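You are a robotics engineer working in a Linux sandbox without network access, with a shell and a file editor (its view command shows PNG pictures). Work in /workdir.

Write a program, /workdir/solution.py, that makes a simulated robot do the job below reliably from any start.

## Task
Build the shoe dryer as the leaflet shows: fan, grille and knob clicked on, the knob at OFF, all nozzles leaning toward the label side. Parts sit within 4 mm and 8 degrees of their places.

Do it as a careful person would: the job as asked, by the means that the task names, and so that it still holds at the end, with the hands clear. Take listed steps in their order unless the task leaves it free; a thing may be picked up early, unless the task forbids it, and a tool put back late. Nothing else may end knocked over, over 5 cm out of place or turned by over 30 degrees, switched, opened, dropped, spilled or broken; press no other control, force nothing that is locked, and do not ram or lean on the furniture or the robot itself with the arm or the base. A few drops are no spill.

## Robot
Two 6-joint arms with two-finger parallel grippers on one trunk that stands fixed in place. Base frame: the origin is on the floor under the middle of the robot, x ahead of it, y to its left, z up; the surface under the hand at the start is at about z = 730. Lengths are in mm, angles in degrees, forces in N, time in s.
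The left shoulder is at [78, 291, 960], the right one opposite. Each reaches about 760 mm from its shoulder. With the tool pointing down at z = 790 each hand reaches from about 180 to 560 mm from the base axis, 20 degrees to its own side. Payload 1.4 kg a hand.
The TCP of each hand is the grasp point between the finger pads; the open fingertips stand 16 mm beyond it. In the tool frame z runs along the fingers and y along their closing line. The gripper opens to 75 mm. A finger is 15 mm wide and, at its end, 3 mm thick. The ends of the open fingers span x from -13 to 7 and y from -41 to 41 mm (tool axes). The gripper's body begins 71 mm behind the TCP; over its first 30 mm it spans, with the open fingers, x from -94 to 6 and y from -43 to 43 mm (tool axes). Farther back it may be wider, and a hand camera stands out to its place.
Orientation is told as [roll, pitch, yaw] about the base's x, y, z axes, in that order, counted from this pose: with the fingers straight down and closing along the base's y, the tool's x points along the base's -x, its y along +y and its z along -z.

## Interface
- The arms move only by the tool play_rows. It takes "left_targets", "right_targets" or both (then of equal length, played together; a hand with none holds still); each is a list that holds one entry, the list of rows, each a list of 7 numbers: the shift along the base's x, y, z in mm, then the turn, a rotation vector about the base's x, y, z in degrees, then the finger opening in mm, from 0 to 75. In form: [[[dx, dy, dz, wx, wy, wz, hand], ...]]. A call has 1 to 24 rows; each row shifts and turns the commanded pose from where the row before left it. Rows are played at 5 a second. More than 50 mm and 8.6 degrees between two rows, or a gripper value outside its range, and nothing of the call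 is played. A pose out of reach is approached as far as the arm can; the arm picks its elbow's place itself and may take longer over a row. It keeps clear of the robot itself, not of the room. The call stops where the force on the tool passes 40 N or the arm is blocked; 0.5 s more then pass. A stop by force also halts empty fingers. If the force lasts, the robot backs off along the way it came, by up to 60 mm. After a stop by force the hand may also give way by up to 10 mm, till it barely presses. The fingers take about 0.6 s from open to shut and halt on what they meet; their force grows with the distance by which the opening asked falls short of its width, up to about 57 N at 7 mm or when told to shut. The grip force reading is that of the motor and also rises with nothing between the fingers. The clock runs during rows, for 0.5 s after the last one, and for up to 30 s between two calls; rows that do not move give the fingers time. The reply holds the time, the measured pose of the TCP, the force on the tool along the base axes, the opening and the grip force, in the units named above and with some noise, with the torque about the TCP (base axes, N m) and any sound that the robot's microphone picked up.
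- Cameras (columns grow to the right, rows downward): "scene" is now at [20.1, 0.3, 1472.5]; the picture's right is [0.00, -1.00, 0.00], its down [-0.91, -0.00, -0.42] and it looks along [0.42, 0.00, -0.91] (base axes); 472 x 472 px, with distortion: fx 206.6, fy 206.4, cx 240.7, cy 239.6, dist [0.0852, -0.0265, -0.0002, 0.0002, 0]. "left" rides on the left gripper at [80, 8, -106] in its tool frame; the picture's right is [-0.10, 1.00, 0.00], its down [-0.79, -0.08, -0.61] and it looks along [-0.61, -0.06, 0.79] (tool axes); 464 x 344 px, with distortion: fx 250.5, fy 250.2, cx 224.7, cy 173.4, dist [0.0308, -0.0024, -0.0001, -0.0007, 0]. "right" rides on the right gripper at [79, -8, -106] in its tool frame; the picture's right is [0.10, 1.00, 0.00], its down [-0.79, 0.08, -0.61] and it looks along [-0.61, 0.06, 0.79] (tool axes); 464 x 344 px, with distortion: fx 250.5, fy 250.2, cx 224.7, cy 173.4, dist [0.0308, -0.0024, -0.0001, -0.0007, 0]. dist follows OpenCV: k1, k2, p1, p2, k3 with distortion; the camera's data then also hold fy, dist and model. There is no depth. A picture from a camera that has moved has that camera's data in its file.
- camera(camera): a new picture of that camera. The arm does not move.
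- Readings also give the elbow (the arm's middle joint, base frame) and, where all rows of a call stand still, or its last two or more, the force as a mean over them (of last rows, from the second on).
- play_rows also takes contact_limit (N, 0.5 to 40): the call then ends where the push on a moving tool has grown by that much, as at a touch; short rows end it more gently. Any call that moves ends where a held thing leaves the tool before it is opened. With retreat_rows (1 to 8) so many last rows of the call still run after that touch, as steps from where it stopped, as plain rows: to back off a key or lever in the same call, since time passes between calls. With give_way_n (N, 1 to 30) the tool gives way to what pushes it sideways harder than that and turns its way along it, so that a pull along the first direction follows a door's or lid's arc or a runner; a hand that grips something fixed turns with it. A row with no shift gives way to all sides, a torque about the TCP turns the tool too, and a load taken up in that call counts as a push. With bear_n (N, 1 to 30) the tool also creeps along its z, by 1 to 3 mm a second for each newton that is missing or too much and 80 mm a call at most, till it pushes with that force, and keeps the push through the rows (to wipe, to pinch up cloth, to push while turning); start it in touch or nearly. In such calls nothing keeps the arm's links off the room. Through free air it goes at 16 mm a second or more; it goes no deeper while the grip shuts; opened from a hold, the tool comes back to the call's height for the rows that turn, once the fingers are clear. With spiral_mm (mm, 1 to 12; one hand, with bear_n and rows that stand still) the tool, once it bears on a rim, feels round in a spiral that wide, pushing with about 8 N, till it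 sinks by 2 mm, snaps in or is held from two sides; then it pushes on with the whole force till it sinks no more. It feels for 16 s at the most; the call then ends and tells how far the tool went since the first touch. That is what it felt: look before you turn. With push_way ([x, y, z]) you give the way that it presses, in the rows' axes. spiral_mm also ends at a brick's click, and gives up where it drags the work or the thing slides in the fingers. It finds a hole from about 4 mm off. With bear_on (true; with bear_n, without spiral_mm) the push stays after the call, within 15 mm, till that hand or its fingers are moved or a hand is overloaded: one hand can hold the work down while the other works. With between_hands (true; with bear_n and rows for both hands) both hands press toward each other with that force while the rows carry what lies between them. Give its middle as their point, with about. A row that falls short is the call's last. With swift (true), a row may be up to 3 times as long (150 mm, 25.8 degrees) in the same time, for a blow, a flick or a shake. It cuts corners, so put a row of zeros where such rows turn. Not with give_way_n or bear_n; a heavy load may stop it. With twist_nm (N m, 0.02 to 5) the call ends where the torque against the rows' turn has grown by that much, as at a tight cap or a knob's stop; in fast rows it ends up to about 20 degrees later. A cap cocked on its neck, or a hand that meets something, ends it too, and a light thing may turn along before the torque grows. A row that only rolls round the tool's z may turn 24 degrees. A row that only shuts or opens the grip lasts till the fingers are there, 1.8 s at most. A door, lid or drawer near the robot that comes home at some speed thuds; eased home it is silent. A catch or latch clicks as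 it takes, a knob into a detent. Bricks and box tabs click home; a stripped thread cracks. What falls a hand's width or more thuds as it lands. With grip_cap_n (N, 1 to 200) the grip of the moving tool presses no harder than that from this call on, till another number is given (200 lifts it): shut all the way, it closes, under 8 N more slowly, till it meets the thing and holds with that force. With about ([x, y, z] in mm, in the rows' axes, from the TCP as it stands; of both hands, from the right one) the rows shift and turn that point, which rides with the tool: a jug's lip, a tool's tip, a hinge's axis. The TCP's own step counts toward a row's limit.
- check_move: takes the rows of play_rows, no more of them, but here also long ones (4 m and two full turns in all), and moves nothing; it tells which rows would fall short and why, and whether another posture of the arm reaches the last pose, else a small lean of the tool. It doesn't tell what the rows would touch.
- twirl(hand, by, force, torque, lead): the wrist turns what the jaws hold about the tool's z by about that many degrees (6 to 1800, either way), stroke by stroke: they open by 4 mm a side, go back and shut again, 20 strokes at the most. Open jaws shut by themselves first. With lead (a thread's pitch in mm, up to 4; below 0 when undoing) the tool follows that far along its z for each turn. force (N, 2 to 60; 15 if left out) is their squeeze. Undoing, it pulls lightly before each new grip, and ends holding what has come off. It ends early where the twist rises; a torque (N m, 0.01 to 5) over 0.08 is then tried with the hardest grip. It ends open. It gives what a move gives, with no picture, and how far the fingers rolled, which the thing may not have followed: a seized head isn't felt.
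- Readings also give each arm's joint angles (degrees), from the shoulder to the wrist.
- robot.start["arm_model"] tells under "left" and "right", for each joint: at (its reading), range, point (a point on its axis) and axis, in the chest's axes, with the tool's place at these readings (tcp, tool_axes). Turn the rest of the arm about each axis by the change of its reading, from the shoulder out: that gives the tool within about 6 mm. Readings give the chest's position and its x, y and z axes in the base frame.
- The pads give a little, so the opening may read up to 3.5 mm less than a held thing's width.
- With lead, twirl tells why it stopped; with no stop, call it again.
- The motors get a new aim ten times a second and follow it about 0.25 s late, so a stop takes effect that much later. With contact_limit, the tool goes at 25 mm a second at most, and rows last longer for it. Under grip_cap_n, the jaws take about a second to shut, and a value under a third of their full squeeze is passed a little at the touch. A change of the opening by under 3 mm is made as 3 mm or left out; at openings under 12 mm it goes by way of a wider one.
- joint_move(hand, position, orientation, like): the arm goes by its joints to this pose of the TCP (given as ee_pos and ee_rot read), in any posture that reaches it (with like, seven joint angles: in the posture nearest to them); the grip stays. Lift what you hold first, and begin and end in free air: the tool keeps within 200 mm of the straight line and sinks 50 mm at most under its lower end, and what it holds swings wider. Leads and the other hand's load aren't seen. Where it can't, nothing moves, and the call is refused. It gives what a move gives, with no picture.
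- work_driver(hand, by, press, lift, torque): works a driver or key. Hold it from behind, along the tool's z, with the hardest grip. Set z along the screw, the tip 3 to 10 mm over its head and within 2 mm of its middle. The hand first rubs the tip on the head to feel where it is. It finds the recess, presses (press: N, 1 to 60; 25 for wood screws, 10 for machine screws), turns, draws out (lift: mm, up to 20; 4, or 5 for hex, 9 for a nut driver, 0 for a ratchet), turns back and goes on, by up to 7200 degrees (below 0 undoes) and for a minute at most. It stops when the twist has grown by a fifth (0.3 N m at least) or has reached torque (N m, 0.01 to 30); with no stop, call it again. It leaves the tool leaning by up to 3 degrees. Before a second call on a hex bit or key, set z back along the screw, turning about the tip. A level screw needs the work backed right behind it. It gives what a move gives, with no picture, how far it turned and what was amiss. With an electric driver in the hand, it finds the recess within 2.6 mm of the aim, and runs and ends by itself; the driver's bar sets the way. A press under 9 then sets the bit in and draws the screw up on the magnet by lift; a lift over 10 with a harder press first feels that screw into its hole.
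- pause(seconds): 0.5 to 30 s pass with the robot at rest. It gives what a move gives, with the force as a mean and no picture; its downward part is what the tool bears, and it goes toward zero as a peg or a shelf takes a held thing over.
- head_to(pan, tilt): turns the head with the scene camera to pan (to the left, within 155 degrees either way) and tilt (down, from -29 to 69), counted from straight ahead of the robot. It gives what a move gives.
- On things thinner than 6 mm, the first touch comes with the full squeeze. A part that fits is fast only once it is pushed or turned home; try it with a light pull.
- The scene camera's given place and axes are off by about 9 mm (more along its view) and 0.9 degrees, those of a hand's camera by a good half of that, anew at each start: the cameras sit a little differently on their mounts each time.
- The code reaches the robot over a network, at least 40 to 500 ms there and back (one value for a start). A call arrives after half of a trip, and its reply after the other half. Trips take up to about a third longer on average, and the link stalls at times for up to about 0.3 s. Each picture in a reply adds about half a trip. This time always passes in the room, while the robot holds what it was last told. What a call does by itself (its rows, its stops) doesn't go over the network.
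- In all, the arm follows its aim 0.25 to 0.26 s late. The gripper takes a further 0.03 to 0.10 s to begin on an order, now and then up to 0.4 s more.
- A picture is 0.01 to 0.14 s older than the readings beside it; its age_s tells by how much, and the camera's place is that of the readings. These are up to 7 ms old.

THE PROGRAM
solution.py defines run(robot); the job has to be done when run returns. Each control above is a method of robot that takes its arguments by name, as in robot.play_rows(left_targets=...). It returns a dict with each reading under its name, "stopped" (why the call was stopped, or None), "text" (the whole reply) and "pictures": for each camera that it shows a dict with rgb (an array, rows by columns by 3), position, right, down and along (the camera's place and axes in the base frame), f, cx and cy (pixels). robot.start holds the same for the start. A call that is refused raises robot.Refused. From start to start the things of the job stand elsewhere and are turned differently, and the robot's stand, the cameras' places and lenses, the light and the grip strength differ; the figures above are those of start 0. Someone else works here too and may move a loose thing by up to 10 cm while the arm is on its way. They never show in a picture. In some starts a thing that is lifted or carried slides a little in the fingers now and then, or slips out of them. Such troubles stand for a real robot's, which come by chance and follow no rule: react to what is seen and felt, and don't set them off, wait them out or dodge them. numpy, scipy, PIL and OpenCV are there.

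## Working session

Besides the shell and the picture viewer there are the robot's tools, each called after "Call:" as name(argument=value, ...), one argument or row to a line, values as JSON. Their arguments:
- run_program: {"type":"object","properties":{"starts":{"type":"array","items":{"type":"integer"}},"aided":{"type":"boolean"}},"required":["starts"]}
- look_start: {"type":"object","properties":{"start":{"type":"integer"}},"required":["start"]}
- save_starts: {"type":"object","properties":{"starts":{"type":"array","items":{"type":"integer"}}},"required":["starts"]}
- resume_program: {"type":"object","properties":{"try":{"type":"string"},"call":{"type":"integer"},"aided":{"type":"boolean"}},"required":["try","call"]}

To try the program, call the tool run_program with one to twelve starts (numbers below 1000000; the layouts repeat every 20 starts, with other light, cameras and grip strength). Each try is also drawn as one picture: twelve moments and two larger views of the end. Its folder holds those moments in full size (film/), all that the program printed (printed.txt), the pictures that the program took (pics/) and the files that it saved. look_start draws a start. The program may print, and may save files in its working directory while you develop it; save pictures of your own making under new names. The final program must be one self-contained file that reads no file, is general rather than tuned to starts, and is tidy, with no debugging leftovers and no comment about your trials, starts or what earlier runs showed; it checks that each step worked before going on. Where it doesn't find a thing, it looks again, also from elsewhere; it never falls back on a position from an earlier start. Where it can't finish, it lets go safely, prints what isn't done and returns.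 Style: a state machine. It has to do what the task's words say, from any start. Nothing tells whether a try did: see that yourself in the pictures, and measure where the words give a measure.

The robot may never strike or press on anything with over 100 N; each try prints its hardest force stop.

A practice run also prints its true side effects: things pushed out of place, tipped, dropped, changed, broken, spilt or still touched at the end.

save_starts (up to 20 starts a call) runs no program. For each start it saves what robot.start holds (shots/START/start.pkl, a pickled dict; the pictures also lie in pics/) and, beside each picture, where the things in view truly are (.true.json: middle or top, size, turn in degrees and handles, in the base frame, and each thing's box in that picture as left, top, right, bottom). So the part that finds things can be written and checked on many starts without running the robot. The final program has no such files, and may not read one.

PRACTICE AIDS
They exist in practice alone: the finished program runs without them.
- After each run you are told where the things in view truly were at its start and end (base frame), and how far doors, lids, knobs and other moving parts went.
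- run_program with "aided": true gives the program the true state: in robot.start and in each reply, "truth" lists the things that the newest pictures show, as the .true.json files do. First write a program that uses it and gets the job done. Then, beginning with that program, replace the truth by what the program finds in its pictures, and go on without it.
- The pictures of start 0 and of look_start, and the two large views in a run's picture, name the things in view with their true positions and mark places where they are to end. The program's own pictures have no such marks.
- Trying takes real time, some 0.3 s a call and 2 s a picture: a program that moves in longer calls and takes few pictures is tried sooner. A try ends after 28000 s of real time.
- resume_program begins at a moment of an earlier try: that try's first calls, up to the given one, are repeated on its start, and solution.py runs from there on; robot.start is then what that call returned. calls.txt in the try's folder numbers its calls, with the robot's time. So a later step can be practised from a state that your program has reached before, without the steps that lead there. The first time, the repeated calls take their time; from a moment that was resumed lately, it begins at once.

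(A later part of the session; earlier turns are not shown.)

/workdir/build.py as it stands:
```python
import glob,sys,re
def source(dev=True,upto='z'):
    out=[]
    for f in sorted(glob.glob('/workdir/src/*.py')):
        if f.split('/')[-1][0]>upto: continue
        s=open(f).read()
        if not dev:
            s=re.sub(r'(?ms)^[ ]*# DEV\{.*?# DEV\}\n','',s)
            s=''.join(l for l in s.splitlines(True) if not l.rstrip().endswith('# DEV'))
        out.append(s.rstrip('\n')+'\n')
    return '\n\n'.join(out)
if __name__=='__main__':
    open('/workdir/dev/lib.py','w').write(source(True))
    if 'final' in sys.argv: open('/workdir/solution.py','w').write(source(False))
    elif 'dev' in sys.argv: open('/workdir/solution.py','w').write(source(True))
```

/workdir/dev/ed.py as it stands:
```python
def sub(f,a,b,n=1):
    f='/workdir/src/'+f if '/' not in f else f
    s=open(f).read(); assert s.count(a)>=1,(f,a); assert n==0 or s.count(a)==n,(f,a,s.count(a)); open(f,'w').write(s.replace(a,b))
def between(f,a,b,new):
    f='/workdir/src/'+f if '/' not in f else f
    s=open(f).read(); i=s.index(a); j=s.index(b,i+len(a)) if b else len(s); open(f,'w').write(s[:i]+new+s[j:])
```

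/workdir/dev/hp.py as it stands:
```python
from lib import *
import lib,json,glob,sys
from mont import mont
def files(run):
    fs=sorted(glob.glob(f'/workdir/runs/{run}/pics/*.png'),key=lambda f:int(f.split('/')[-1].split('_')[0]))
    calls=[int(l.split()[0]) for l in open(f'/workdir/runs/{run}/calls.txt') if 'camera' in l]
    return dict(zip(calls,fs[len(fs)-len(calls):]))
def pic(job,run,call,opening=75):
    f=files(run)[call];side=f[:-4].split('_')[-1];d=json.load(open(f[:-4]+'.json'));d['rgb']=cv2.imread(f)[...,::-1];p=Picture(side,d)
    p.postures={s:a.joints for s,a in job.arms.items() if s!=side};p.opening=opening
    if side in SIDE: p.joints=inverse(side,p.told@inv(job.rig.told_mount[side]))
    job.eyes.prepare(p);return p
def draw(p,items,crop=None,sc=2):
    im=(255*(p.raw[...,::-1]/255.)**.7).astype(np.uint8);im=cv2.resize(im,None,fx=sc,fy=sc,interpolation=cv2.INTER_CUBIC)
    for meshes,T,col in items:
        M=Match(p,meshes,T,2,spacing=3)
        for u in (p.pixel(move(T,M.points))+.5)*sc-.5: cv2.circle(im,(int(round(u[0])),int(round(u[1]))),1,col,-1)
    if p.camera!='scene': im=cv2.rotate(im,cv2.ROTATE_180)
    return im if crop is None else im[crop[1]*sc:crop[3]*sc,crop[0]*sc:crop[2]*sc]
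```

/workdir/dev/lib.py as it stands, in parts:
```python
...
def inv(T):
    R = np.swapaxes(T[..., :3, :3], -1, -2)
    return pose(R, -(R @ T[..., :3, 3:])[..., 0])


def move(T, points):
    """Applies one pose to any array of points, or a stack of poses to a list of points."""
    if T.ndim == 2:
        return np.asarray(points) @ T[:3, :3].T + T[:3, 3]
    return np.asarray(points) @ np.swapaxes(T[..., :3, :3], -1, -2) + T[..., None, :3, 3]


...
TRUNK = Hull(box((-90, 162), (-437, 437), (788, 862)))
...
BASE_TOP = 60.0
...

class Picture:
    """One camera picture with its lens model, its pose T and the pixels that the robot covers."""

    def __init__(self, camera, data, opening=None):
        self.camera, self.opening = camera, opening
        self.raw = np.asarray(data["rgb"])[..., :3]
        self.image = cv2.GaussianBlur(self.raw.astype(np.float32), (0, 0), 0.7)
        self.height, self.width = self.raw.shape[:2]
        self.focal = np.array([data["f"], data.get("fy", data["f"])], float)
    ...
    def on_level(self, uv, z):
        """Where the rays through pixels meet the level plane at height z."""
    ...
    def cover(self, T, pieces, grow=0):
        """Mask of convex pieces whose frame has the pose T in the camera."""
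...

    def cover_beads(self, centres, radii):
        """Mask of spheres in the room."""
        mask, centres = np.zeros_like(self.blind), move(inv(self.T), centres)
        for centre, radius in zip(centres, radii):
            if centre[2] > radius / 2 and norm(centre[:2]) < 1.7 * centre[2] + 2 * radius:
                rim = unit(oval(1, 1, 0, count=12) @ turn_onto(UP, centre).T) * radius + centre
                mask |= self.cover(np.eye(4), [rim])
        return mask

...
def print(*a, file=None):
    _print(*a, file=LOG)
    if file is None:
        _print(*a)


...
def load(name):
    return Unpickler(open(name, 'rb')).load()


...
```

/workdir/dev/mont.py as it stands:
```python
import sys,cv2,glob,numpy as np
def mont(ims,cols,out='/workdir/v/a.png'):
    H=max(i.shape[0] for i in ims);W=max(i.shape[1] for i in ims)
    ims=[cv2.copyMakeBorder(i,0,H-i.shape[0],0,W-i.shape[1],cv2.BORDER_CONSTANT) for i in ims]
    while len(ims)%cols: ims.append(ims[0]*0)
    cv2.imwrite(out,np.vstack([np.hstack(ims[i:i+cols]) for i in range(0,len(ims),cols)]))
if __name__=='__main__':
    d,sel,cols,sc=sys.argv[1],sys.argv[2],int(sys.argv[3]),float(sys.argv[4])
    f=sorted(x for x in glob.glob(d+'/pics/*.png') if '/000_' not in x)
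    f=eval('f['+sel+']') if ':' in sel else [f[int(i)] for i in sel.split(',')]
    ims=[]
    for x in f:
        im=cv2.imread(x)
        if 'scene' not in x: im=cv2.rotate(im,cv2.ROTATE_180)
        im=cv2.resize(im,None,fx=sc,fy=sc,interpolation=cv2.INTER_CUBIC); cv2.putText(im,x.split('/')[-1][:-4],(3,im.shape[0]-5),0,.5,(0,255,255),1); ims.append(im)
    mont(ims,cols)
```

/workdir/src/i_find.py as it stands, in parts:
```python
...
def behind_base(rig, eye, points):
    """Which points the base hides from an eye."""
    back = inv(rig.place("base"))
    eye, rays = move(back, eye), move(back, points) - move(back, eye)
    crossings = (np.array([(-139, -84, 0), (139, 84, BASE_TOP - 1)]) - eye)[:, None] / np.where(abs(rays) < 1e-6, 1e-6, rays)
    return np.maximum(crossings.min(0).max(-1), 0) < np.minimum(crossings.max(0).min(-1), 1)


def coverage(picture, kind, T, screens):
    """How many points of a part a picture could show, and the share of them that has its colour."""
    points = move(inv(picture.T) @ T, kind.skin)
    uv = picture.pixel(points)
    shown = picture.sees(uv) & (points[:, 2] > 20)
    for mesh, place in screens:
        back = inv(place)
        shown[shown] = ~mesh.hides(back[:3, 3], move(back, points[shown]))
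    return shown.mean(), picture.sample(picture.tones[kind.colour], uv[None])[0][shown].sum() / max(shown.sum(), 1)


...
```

```bash
cd /workdir; cat src/h_arm.py
```

```text
# ---------------------------------------------------------------- moving an arm


class Setback(Exception):
    """A step did not work; the state machine decides what to do next."""


class NoWay(Setback):
    """No free path was found, and nothing has moved."""


PARKED = np.array([42.0, -4.0, 96.0, 70.0, 0.0, 0.0])


class Arm:
    """Moves one arm to true poses, through the calibration and round the obstacles."""

    def __init__(self, robot, world, side, rng):
        self.robot, self.world, self.rig, self.side, self.rng = robot, world, world.rig, side, rng
        self.reply, self.opening = robot.start, FULL_OPENING
        self.held = None

    @property
    def joints(self):
        return inverse(self.side, read_pose(self.reply, self.side))

    @property
    def tool(self):
        return self.rig.tool(self.side, self.joints)

    @property
    def width(self):
        return self.reply[self.side + "_grip_width"]

    @property
    def force(self):
        return np.array(self.reply[self.side + "_ft_force"])

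    def play(self, steps, **options):
        """Plays steps of shift and turn at the present opening; tells why they were cut short, if so."""
        rows = [[*map(float, step), float(self.opening)] for step in steps]
        for first in range(0, len(rows), 24):
            self.reply = self.robot.play_rows(**{self.side + "_targets": [rows[first:first + 24]]}, **options)
            if self.reply["stopped"]:
                print('  stopped', self.side, self.reply["time_s"], self.reply["stopped"][:70])  # DEV
                return self.reply["stopped"]
        return None

    def follow(self, tools, pace, rest=1, **options):
        """Goes through true tool poses in rows of at most pace mm, then rests for some rows."""
        poses = np.concatenate([read_pose(self.reply, self.side)[None], forward(self.side, self.rig.aim(self.side, tools))])
        steps = step_between(poses[:-1], poses[1:])
        marks = np.r_[0, np.cumsum(np.maximum(norm(steps[:, :3]) / pace, norm(steps[:, 3:]) / min(7.5, pace / 3)))]
        at = np.linspace(0, marks[-1], int(marks[-1]) + 2)
        i = np.clip(np.searchsorted(marks, at) - 1, 0, len(steps) - 1)
        poses = stepped(poses[i], steps[i] * ((at - marks[i]) / (np.diff(marks)[i] + 1e-9))[:, None])
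        return self.play([*step_between(poses[:-1], poses[1:]), *np.zeros((rest, 6))], **options)

    def glide(self, goal, pace=15, **options):
        """Moves the tool in a straight line."""
        start = self.tool
        step = step_between(start, goal)
        shares = np.linspace(0, 1, int(norm(step) / 15) + 2)[1:, None]
        return self.follow(stepped(start, shares * step), pace, **options)

    def creep(self, goal, way=-UP, point=(0, 0, 0), stride=6.0, within=0.8, touch=0.0):
        """Brings a point of the tool to its goal along a way, in short calls that also steer it onto that line.

        Friction makes each reversal of a joint uncertain, so it never backs up and leaves small turns alone.
        A touch ends it; that is a setback unless it comes within the given distance of the goal.
        """
        spare, wound, bearing = 3, 0.0, -np.inf
        for _ in range(40):
            tool = self.tool
            error = move(goal, point) - move(tool, point)
            ahead, askew = max(error @ way, 0), norm(step_between(tool, goal)[3:]) > 0.8
            across = error - (error @ way) * way
            if ahead < 0.8:
                spare -= 1
                if spare < 0 or (norm(across) < within and not askew):
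                    return
            R, advance = (goal if askew else tool)[:3, :3], min(ahead, stride)
            stopped = self.follow(pose(R, move(tool, point) + across + advance * way - R @ point)[None], 10)
            gained = (move(self.tool, point) - move(tool, point)) @ way
            wound += advance - gained
            if gained > 0.75 * advance > 1:
                wound, bearing = 0.0, self.force @ way
            print('      creep', round(float(ahead), 1), across.round(1), step_between(tool, goal)[3:].round(1), round(float(wound), 1), self.force, file=LOG)  # DEV
            if stopped or wound > 14 or (wound > 2.5 and bearing - self.force @ way > 3.5):
                if not stopped:
                    self.follow(shifted(self.tool, -wound * way)[None], 10)
                if stopped or ahead - gained > touch:
                    raise Setback("the hand met something")
                return

    def travel(self, goal, skip=()):
        """Goes to a tool pose along a planned path, the last stretch slowly and from a new reading."""
        load = None if self.held is None else self.held.spheres()
        width = self.opening if self.held is None else self.width
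        end = self.rig.aim(self.side, goal)
        path = plan_path(self.world, self.side, self.joints, end, width, self.world.solids(skip), load, self.rng)
        if path is None:
            raise NoWay("no free path")
        tools = self.rig.tool(self.side, path[1:])
        for stretch, pace in ((tools[:-4], 42 if self.held is None else 30), (tools[-4:], 18)):
            stopped = len(stretch) and self.follow(stretch, pace)
            if stopped:
                raise Setback("a move was stopped: " + str(stopped))

    def park(self):
        goal = PARKED * [SIDE[self.side], 1, 1, 1, 1, 1]
        if abs(self.joints - goal).max() > 8:
            self.travel(self.rig.tool(self.side, goal))

    def set_opening(self, opening, rows=2, **options):
        self.opening = float(np.clip(opening, 0, FULL_OPENING))
        self.play(np.zeros((rows, 6)), **options)

    def viewpoints(self, target, distances, dips, count=2500):
        """Random reachable tool poses whose camera shows the target clear of the fingers."""
        uniform = functools.partial(self.rng.uniform, size=count)
        way = rz(uniform(-180, 180)) @ ry(uniform(*dips))
        facing = way @ rx(uniform(-75, 75)) @ np.array([[0, 0, 1], [1, 0, 0], [0, 1, 0.0]]) @ rx(uniform(-19, -11))
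        cameras = pose(facing, target - way[..., 0] * uniform(*distances)[:, None])
        tools = cameras @ inv(self.rig.mount[self.side])
        postures, room = self.rig.reach(self.side, tools)
        good = room > 6
        return tools[good], postures[good], cameras[good]

    def go_view(self, target, distances, cost, dips=(35, 88), skip=()):
        """Travels to the free viewpoint that costs least; tells whether there was one."""
        tools, postures, cameras = self.viewpoints(target, distances, dips)
        solids, sights = self.world.solids(), self.world.solids(skip)
        order = np.argsort(cost(postures, cameras))[:400]
        for chunk in np.split(order, np.arange(16, len(order), 16)) if len(order) else ():
            free = np.minimum(self.world.clearance(self.side, tools[chunk], FULL_OPENING, solids), self.world.headroom(tools[chunk])) > 25
            for i in chunk[free & self.world.in_sight(cameras[chunk, :3, 3], target, sights)][:2]:
                with contextlib.suppress(NoWay):
                    self.travel(tools[i])
                    return True
        return False


class Plunge:
    """Lowers a point of the tool along the upright line through its goal, and pushes there.

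    It keeps track of the command, so that the push can be taken back without a jump. The joints are
    soft, the wrist most of all, so each is wound up by just the torque that a straight push needs.
    """

    STIFFNESS = np.radians([80.0, 80.0, 80.0, 10.0, 10.0, 10.0])

    def __init__(self, arm, goal, point):
        self.arm, self.goal, self.point = arm, goal, point
        self.command, self.trim = read_pose(arm.reply, arm.side), self.offset * LEVEL
        self.ordered, self.load, self.clicked = self.height, 0.0, False

    @property
    def offset(self):
        return move(self.arm.tool, self.point) - move(self.goal, self.point)

    @property
    def height(self):
        return self.offset[2]

    def _wound(self, offset, force):
        """The command that puts the point at an offset from its goal and pushes there with a force in N."""
        arm = self.arm
        q = arm.rig.aim(arm.side, shifted(self.goal, self.trim + offset))
        places = move(forward(arm.side, q + np.vstack([np.zeros(6), np.eye(6)])), [self.point])[:, 0]
        return forward(arm.side, q + (places[1:] - places[0]) @ force / np.radians(1000) / self.STIFFNESS)

    def _play(self, commands):
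        arm, step = self.arm, step_between(self.command, commands[0])
        lead_in = stepped(self.command, np.linspace(0, 1, 3 + int(norm(step / [8, 8, 8, 2, 2, 2])))[:, None] * step)
        poses = np.array([*lead_in, *commands[1:]])
        stopped = arm.play([*step_between(poses[:-1], poses[1:]), np.zeros(6)])
        self.command = read_pose(arm.reply, arm.side) if stopped else poses[-1]
        self.clicked |= any(sound in str(arm.reply.get("heard")) for sound in ("snap", "click"))
        return stopped

    def order(self, height, force=(0, 0, 0)):
        """Commands a height over the goal, and a further force in N; tells why it was cut short, if so."""
        stopped = self._play([self._wound(height * UP, force)])
        self.ordered, self.load = (self.height, 0.0) if stopped else (height, -force[2])
        print('      order', round(float(height), 1), np.round(force, 1), self.offset.round(1), self.arm.force, self.arm.reply.get("heard") or '', file=LOG)  # DEV
        return stopped

    def shift_goal(self, shift):
        """Moves the goal and leaves the command where it is."""
        self.goal, self.trim, self.ordered = shifted(self.goal, shift), self.trim - shift * LEVEL, self.ordered - shift[2]

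    def turn_goal(self, turn):
        """Turns the goal about the upright line."""
        middle = move(self.goal, self.point)
        self.goal = pose(rz(turn), middle) @ pose(p=-middle) @ self.goal

    def steer(self, height):
        """Works the point onto its line while coming down to about a height."""
        for _ in range(5 + int(max(self.height - height, 0) / 4)):
            self.trim -= 0.9 * self.offset * LEVEL
            above = self.height - height
            if self.order(self.ordered - (min(above, 4) if above > 0 else -3 * (above < -2))):
                raise Setback("the part met something")
            if norm(self.offset * LEVEL) < 0.5 and self.height < height + 2 or self.ordered < self.height - 7:
                return

    def sink(self, expected):
        """Goes straight down till it meets something, which is expected below a height."""
        slow = 0
        while self.height > -6 and self.ordered > self.height - 10:
            before, bearing = self.height, self.arm.force[2]
            stopped = self.order(self.ordered - 3)
            slow = slow + 1 if before - self.height < 1.5 and self.height < expected else 0
            if stopped or slow > 1 or (slow and self.arm.force[2] > bearing + 2):
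                return

    def centre(self):
        """Slides the point back onto its line, bearing lightly on the rim that it has met."""
        self.push(1.5)
        rim = self.height
        for _ in range(4):
            if norm(self.offset * LEVEL) > 0.7 and self.height > rim - 1.5:
                self.trim -= 0.8 * self.offset * LEVEL
                self.push(1.5)

    def stir(self, sideways):
        """Circles once on a rim, with a light push down and a given one to the side."""
        rim, ways = self.height, rz(np.arange(0, 361, 30))[..., 0]
        self._play([self._wound(rim * UP + sideways / 3 * way, sideways * way - 3 * UP) for way in ways])
        print('      stir', sideways, self.offset.round(1), self.arm.force, file=LOG)  # DEV

    def push(self, down, sideways=(0, 0, 0)):
        return self.order(self.height, sideways - down * UP)

    def ease(self):
        """Takes the push back in steps, so that the arm does not spring up."""
        height = self.height
        for load in np.linspace(self.load, 1, int(self.load / 8) + 2)[1:]:
            height = min(self.height, height + 1.5)
            self.order(height, -load * UP)

    def rise(self, height):
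        """Draws straight back up to a height; tells whether the part came along under a light pull."""
        self.ordered = self.height
        while self.height < height:
            before = self.height
            stopped = self.order(self.ordered + 5)
            lag = self.ordered - self.height
            if stopped or lag > 24 or (lag > 13 and self.arm.force[2] < -4):
                self.push(1)
                return False
            if self.height > before + 2:
                self.trim -= 0.7 * self.offset * LEVEL
        return True
```

```bash
cd /workdir; sed -n 234,242p runs/042_start36/log.txt; sed -n 392,401p runs/042_start36/log.txt; ls runs/042_start36/*.pkl | head -40 | xargs -n1 basename | tr '\n' ' '; grep -n "class Hull" -A32 src/b_mesh.py
```

```text
    shot 018 grille
      creep 4.2 [ 0.9  2.  -0.8] [-1.4  1.5 -0. ] 0.0 [-1.5 -2.4  1. ]
      creep 30.4 [-0.4  0.3 -0. ] [0.  0.2 0. ] 2.0 [0.4 1.2 0. ]
      creep 24.4 [-0.8 -0.5  0.3] [-0.1  0.3  0.1] 0.0 [0.4 1.4 1.1]
      creep 16.5 [ 0.5  0.4 -0.2] [0.  0.2 0. ] 0.0 [ 0.  -0.1  0. ]
      creep 8.4 [ 0.3  0.1 -0.1] [0.  0.3 0. ] 0.0 [ 0.3 -0.4  0.6]
      creep 0.9 [ 0.5  0.1 -0.1] [0.  0.3 0. ] -0.8 [0.3 0.8 0.5]
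    refit grille False 0 0.0 [0. 0. 0. 0. 0. 0.] 0.0
    shot 019 grille
      creep 1.6 [-0.5  1.4  0.1] [ 0.3  0.3 -0.1] 0.0 [-0.2 -0.4  0.5]
      creep 32.2 [-0.4  0.4  0.1] [ 0.2  0.1 -0.2] 0.0 [ 0.8  0.6 -0.1]
      creep 24.8 [ 0.3  0.4 -0.1] [ 0.3  0.3 -0.1] 0.0 [ 0.9 -0.8 -0.1]
      creep 16.8 [ 0.2 -0.7 -0. ] [ 0.2  0.2 -0.1] 0.0 [-0.1  0.3  0.9]
      creep 8.9 [ 0.1  0.6 -0.1] [ 0.3  0.3 -0.1] 0.0 [0.6 0.1 1.5]
      creep 0.8 [-0.5  0.7  0.1] [ 0.3  0.4 -0.2] -1.3 [ 0.5 -1.   0. ]
      creep 0.0 [ 0.1 -1.   0. ] [ 0.2  0.3 -0.2] -1.3 [-1.1  0.9  0.2]
      creep 0.0 [ 0.2 -1.2  0. ] [ 0.1  0.2 -0.1] -1.5 [-1.   3.8  0.2]
    refit grille False 42 0.92 [ 0.1  0.4 -0.1  0.  -0.  -0.2] -0.06
    shot 031 grille
find143.pkl find258.pkl find379.pkl find413.pkl find463.pkl find565.pkl find615.pkl find661.pkl find695.pkl state1000.pkl state1027.pkl state1047.pkl state1088.pkl state1108.pkl state1143.pkl state1164.pkl state1208.pkl state1229.pkl state1259.pkl state1280.pkl state1324.pkl state1344.pkl state1395.pkl state1398.pkl state143.pkl state161.pkl state221.pkl state241.pkl state258.pkl state276.pkl state333.pkl state353.pkl state379.pkl state384.pkl state413.pkl state434.pkl state463.pkl state482.pkl state518.pkl state537.pkl 104:class Hull:
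105-    """A convex solid for clearance tests."""
106-
107-    def __init__(self, points):
108-        hull = ConvexHull(points)
109-        self.verts = hull.points[hull.vertices]
110-        ways = unit(box(*[(-1, 0, 1)] * 3)[np.arange(27) != 13])
111-        for normal in hull.equations[:, :3]:
112-            if (ways @ normal).max() < 0.985:
113-                ways = np.vstack([ways, normal])
114-        self.ways = ways.T.astype(np.float32)
115-        self.extents = (self.verts @ self.ways).max(0).astype(np.float32)
116-
117-    def distance(self, points):
118-        return (points.astype(np.float32) @ self.ways - self.extents).max(-1)
119-
120-
121-def beads(start, end, radius, step):
122-    """A row of spheres, each as x, y, z and radius."""
123-    start, end = np.array(start, float), np.array(end, float)
124-    centres = np.linspace(start, end, int(np.ceil(norm(end - start) / step)) + 1)
125-    return np.c_[centres, np.full(len(centres), float(radius))]
126-
127-
128-def bead_sheet(first, last, radius, step):
129-    """Spheres over the strip between two segments."""
130-    sides = np.array([first, last], float)
131-    count = int(np.ceil(norm(sides[1] - sides[0]).max() / step)) + 1
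132-    return np.vstack([beads(a, b, radius, step) for a, b in np.linspace(sides[0], sides[1], count)])
```

```bash
cd /workdir/dev; grep -n "^[0-9]* [A-Z_]* " ../runs/042_start36/log.txt | sed -n 1,30p | tr '\n' ';'; cat > t64.py <<'E'
from hp import *
run='042_start36'
job=load(f'/workdir/runs/{run}/state353.pkl')
fs=files(run); calls=[c for c in fs if 353<c<379]
print(calls)
ims=[]
for c in calls:
    p=pic(job,run,c)
    if p.camera=='scene': continue
    edges = [np.linspace(a, b, 40) for a, b in itertools.combinations(TRUNK.verts, 2)]
    old = p.cover(inv(p.T), [np.vstack(edges)])
    im=(255*(p.raw[...,::-1]/255.)**.7).astype(np.uint8).copy()
    im[old>0,2]=255
    b=im.copy(); b=(255*(p.raw[...,::-1]/255.)**.7).astype(np.uint8).copy(); b[p.blind>0,1]=255
    ims+= [cv2.rotate(im,cv2.ROTATE_180),cv2.rotate(b,cv2.ROTATE_180)]
cv2.imwrite('/workdir/v/a.png',np.vstack([np.hstack(ims[i:i+2]) for i in range(0,len(ims),2)]))
E
python3 t64.py
```

```text
1:0 CALIBRATE 0.0;2:67 FIND 120.6;3:  targets [[400, 300, 752], [475, 280, 752], [255, -155, 752], [520, 395, 752], [630, -300, 742], [385, 50, 812], [565, -295, 742], [220, -95, 742], [455, -420, 742], [430, -235, 752], [305, 205, 752], [305, 275, 752], [330, 350, 757], [275, -320, 752], [305, -250, 752], [225, 260, 752]];4:    long tube [0.88] [515. 401. 806.];5:    long tube [0.9] [ 466. -479.  748.];6:    short tube [0.9] [ 598. -298.  744.];7:    short tube [0.89] [474. 282. 778.];8:    grille [0.81] [210. -76. 748.];9:    fan [0.7] [400. 295. 755.];10:    knob [0.88] [ 252. -160.  749.];11:    line 1.67 3.2 1.8;12:    large nozzle [0.9] [315. 314. 764.];13:    large nozzle [0.89] [ 292. -284.  758.];14:    small nozzle [0.89] [ 427. -226.  772.];15:    small nozzle [0.8] [296. 199. 772.];16:    filter [0.9] [213.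 259. 746.];17:143 CHOOSE 272.5;18:   fan [(1.2, [('left', [400.0, 295.0, 741.0], 25), ('left', [398.0, 53.0, 771.0], 25)])];19:144 PICK 272.5;20:    refit fan True 36 0.92 [ 0.8 -0.1 -0.4 -0.  -0.9  0.1] -0.17;21:    shot 000 fan;22:      creep 5.5 [ 0.2 -0.9  0.1] [ 0.  -1.1 -0.1] 0.0 [0.7 0.3 0.1];23:      creep 32.8 [ 0.5 -0.1  0.3] [-0.   0.   0.1] 0.0 [-1.4  0.7  0.1];24:      creep 24.8 [3.1 0.7 1.4] [-0.1 -0.4  0.4] 0.0 [-1.6  0.1  0.8];25:      creep 17.2 [-0.1 -0.3 -0. ] [-0.1 -0.3  0.3] 0.0 [-1.   0.1 -0.5];26:      creep 8.5 [-0.5 -0.  -0.3] [-0.1 -0.4  0.4] 0.0 [-0.1  0.9  0.4];27:    refit fan True 49 0.78 [ 0.4 -0.   0.1  0.1  0.   0. ] 0.07;28:    shot 001 fan;29:    before [ 0.5 -0.2 -1.6 -0.1 -0.3  0.3];30:    width 10.9 11.8 [-1.4 -0.3 -2.6 -0.  -0.1  0.3];[356, 361, 364, 367, 370, 373, 376]
```

View /workdir/v/a.png

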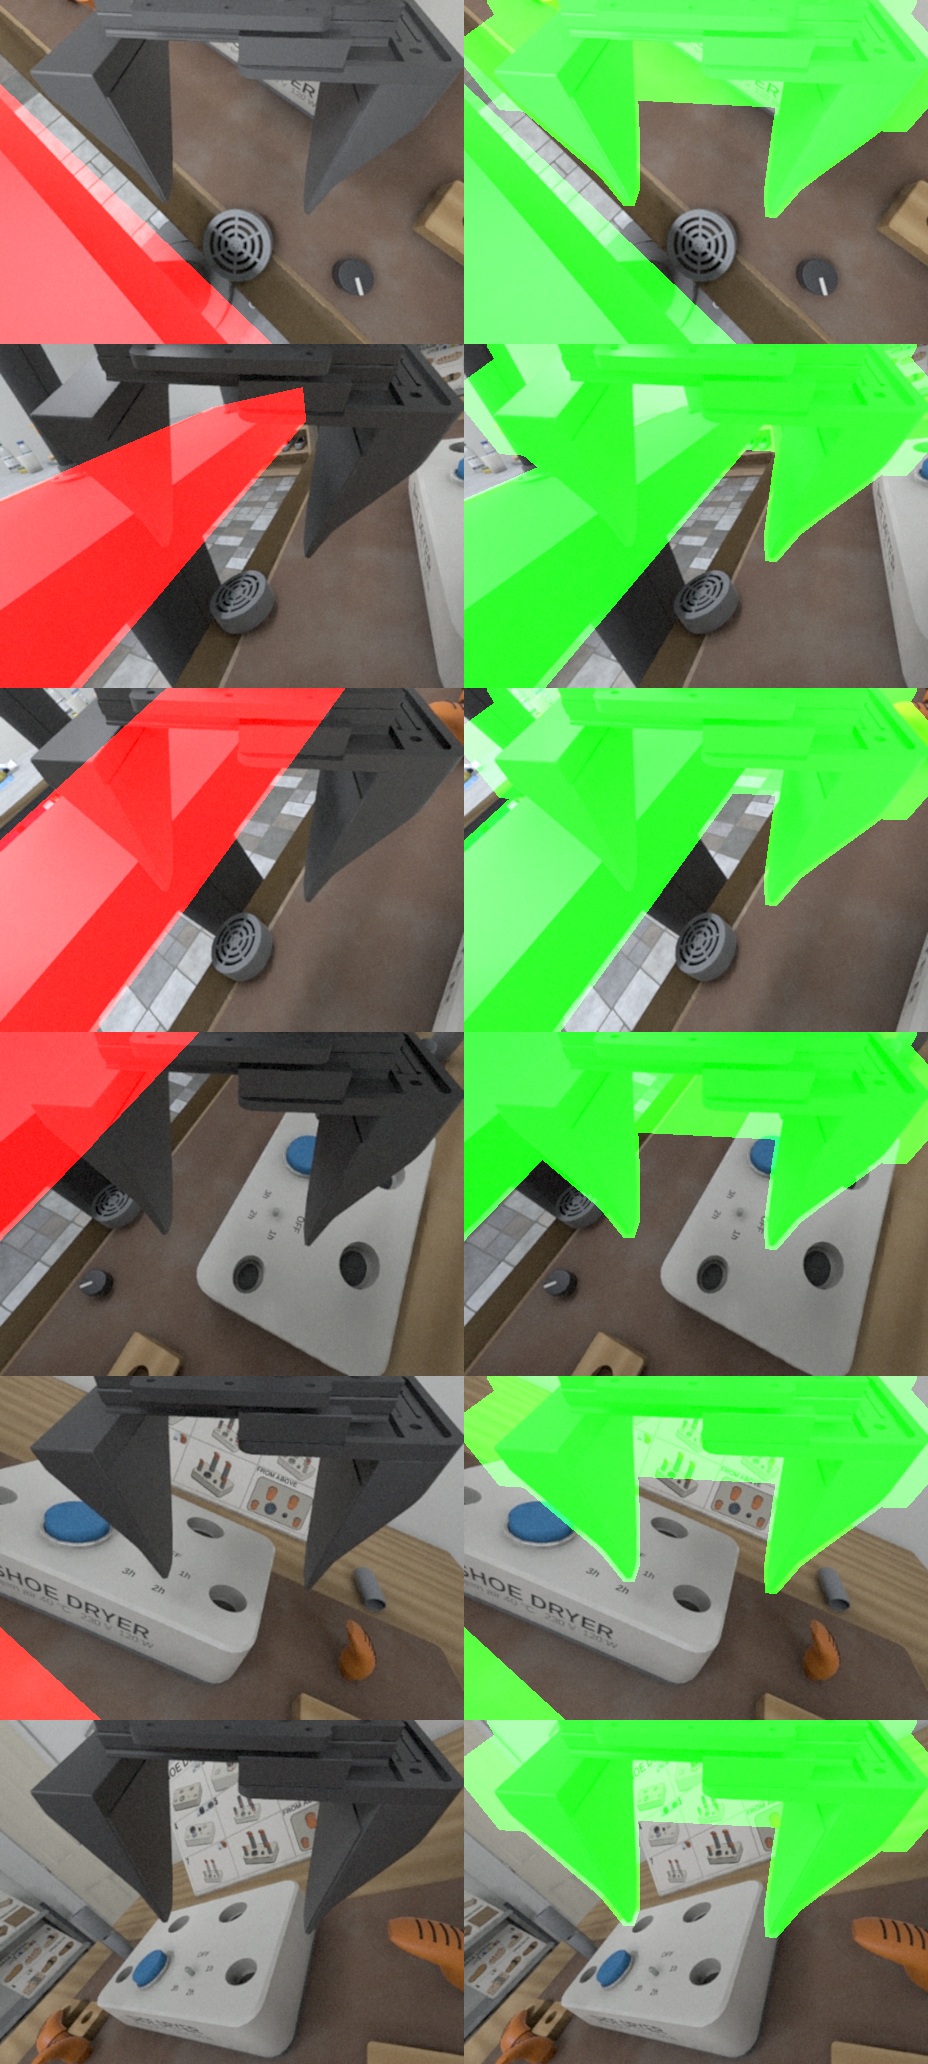

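```bash
cd /workdir/dev; cat > /tmp/e1.py <<'E'
from ed import *
sub('i_eyes','''        edges = [np.linspace(a, b, 40) for a, b in itertools.combinations(TRUNK.verts, 2)]
        blind = picture.cover(inv(picture.T), [np.vstack(edges)])
''','''        blind = picture.cover_box(TRUNK.verts, self.rig.level)
''')
sub('d_vision','''    def cover_beads(self''','''    def cover_box(self, corners, z):
        """Mask of the pixels in which a box, square to the room's axes, hides the level plane at height z."""
        uv = np.moveaxis(np.mgrid[1.5:self.height:4, 1.5:self.width:4][::-1], 0, -1)
        hidden = behind_box(corners, self.T[:3, 3], self.on_level(uv, z)).astype(np.uint8)
        return cv2.dilate(cv2.resize(hidden, (self.width, self.height), interpolation=cv2.INTER_NEAREST), np.ones((7, 7), np.uint8))

    def cover_beads(self''')
sub('d_vision','''class Picture:''','''def behind_box(corners, eye, points):
    """Which points a box, square to the axes, hides from an eye."""
    rays = np.where(abs(points - eye) < 1e-6, 1e-6, points - eye)
    first, second = (corners.min(0) - eye) / rays, (corners.max(0) - eye) / rays
    return np.maximum(np.minimum(first, second).max(-1), 0) < np.minimum(np.maximum(first, second).min(-1), 1)


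class Picture:''')
between('i_find','''    eye, rays = move(back, eye)''','''def coverage''','''    return behind_box(np.array([(-139, -84, 0), (139, 84, BASE_TOP - 1)]), move(back, eye), move(back, points))


''')
E
cat ed.py; PYTHONPATH=. python3 /tmp/e1.py; sed -n 5,14p ../src/i_find.py; cd ..; python3 build.py; cd dev; sed -i 's/old = p.cover(inv(p.T), \[np.vstack(edges)\])/old = p.cover(inv(p.T), [np.vstack(edges)]); new=p.cover_box(TRUNK.verts,job.rig.level)/; s/b\[p.blind>0,1\]/b[new>0,1]/; s/353<c<379/333<c<353/' t64.py; python3 t64.py
```

```text
def sub(f,a,b,n=1):
    f='/workdir/src/'+f if '/' not in f else f
    s=open(f).read(); assert s.count(a)>=1,(f,a); assert n==0 or s.count(a)==n,(f,a,s.count(a)); open(f,'w').write(s.replace(a,b))
def between(f,a,b,new):
    f='/workdir/src/'+f if '/' not in f else f
    s=open(f).read(); i=s.index(a); j=s.index(b,i+len(a)) if b else len(s); open(f,'w').write(s[:i]+new+s[j:])


def behind_base(rig, eye, points):
    """Which points the base hides from an eye."""
    back = inv(rig.place("base"))
    eye, rays = move(back, eye), move(back, points) - move(back, eye)
    crossings = (np.array([(-139, -84, 0), (139, 84, BASE_TOP - 1)]) - eye)[:, None] / np.where(abs(rays) < 1e-6, 1e-6, rays)
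    return np.maximum(crossings.min(0).max(-1), 0) < np.minimum(crossings.max(0).min(-1), 1)


[336, 340, 347]Traceback (most recent call last):
  File "/tmp/e1.py", line 2, in <module>
    sub('i_eyes','''        edges = [np.linspace(a, b, 40) for a, b in itertools.combinations(TRUNK.verts, 2)]
    ~~~^^^^^^^^^^^^^^^^^^^^^^^^^^^^^^^^^^^^^^^^^^^^^^^^^^^^^^^^^^^^^^^^^^^^^^^^^^^^^^^^^^^^^^^^^^^^^^^^^^^^^^^
            blind = picture.cover(inv(picture.T), [np.vstack(edges)])
            ^^^^^^^^^^^^^^^^^^^^^^^^^^^^^^^^^^^^^^^^^^^^^^^^^^^^^^^^^
    ''','''        blind = picture.cover_box(TRUNK.verts, self.rig.level)
    ^^^^^^^^^^^^^^^^^^^^^^^^^^^^^^^^^^^^^^^^^^^^^^^^^^^^^^^^^^^^^^^^^^^^^
    ''')
    ^^^^
  File "/workdir/dev/ed.py", line 3, in sub
    s=open(f).read(); assert s.count(a)>=1,(f,a); assert n==0 or s.count(a)==n,(f,a,s.count(a)); open(f,'w').write(s.replace(a,b))
      ~~~~^^^
FileNotFoundError: [Errno 2] No such file or directory: '/workdir/src/i_eyes'
Traceback (most recent call last):
  File "/workdir/dev/t64.py", line 11, in <module>
    old = p.cover(inv(p.T), [np.vstack(edges)]); new=p.cover_box(TRUNK.verts,job.rig.level)
                                                     ^^^^^^^^^^^
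AttributeError: 'Picture' object has no attribute 'cover_box'
```

View /workdir/v/a.png

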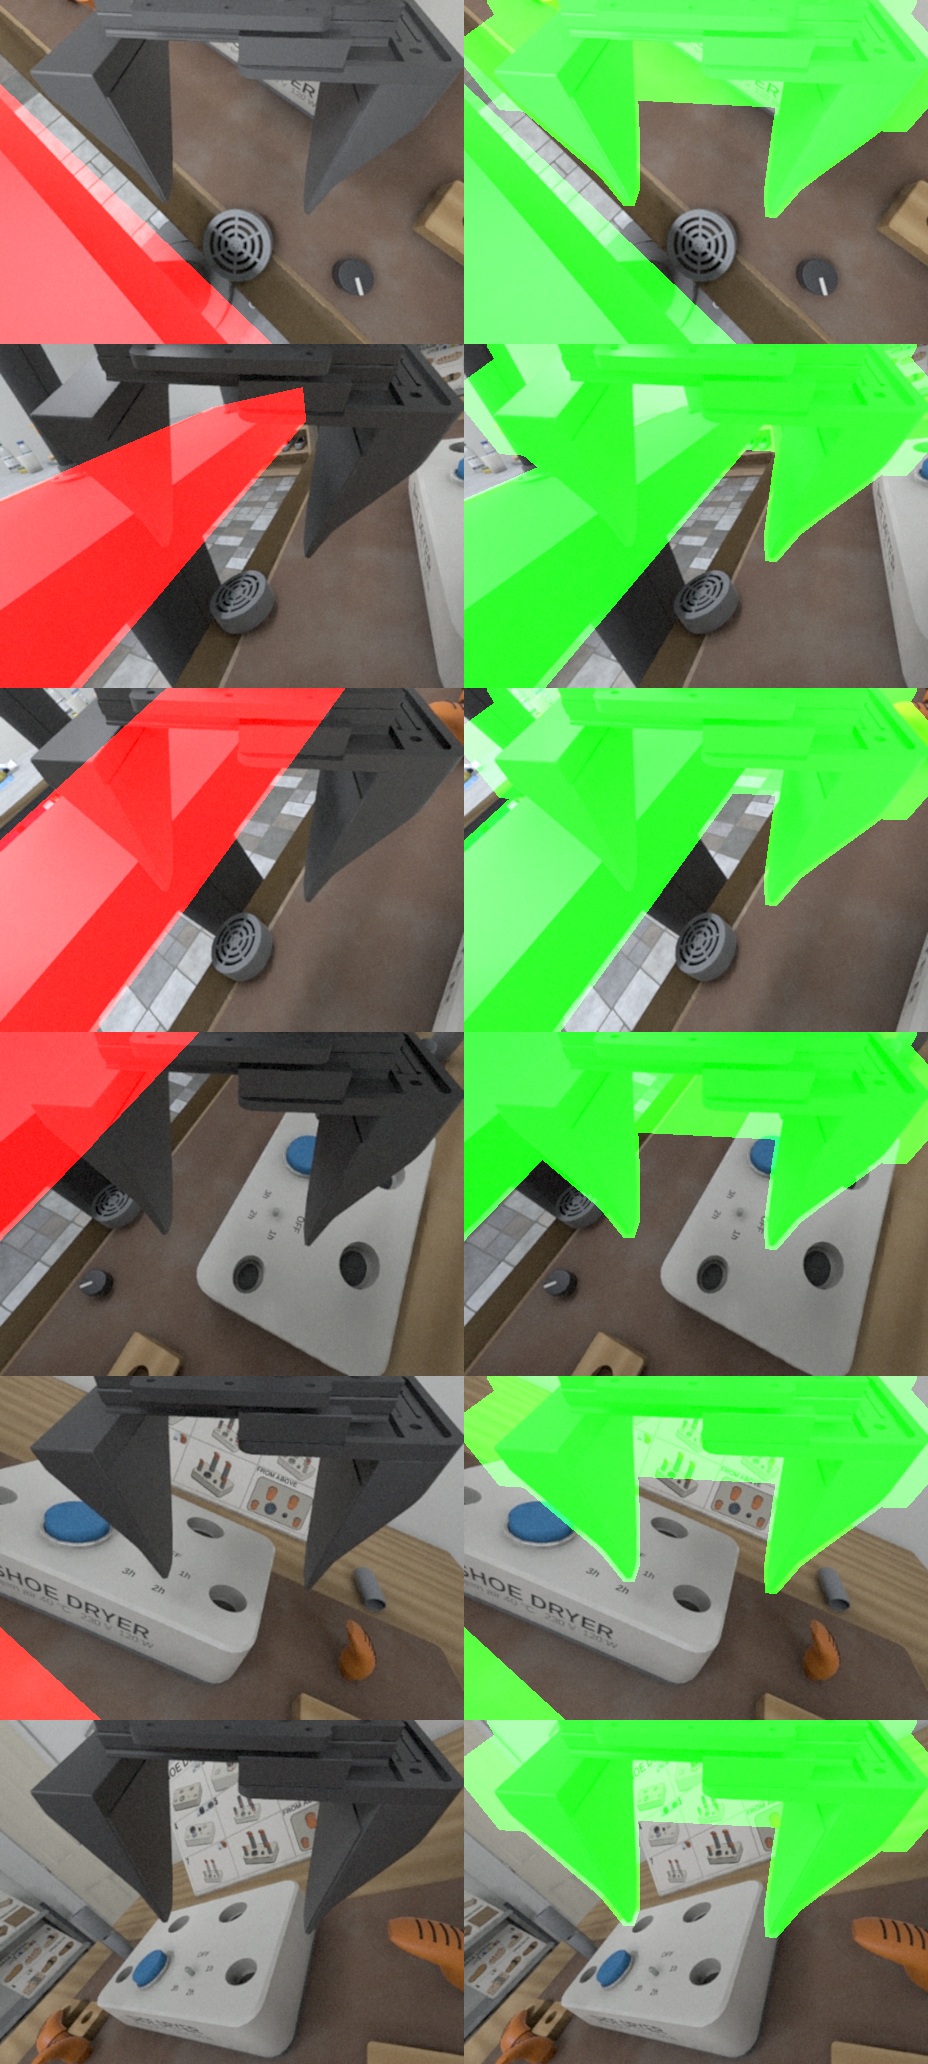

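```bash
cd /workdir/dev; sed -i "s|f='/workdir/src/'+f if '/' not in f else f|f='/workdir/src/'+f.removesuffix('.py')+'.py' if '/' not in f else f|" ed.py; PYTHONPATH=. python3 /tmp/e1.py && cd .. && python3 build.py && cd dev && sed -i 's/333<c<353/c in (347,)/' t64.py && python3 t64.py; grep -n "^[0-9]* [A-Z_]* " ../runs/042_start36/log.txt | awk -F: '$1>225 && $1<470' | grep -v "^[0-9]*: " | tr '\n' ';'
```

```text
[347]
226:332 CHECK 577.2;230:333 CHOOSE 577.2;232:336 PICK 582.7;249:353 RECOVER 607.3;250:353 FIND 607.3;254:379 CHOOSE 650.4;256:380 PICK 650.4;260:384 RECOVER 693.6;261:384 FIND 693.6;265:413 CHOOSE 753.6;267:414 PICK 753.6;287:434 RECOVER 793.6;288:434 FIND 793.6;292:463 CHOOSE 854.9;294:464 PICK 854.9;316:482 CARRY 889.0;318:482 INSERT 889.0;358:517 CHECK 943.4;363:518 CHOOSE 943.4;365:521 PICK 949.9;381:537 RECOVER 973.6;382:537 FIND 973.6;386:565 CHOOSE 1033.5;388:566 PICK 1033.5;408:586 RECOVER 1075.7;409:586 FIND 1075.7;413:615 CHOOSE 1127.8;415:616 PICK 1127.8;432:633 RECOVER 1164.6;433:633 FIND 1164.6;437:661 CHOOSE 1223.2;439:662 PICK 1223.2;443:666 RECOVER 1242.7;444:666 FIND 1242.7;448:695 CHOOSE 1297.4;450:696 PICK 1297.4;
```

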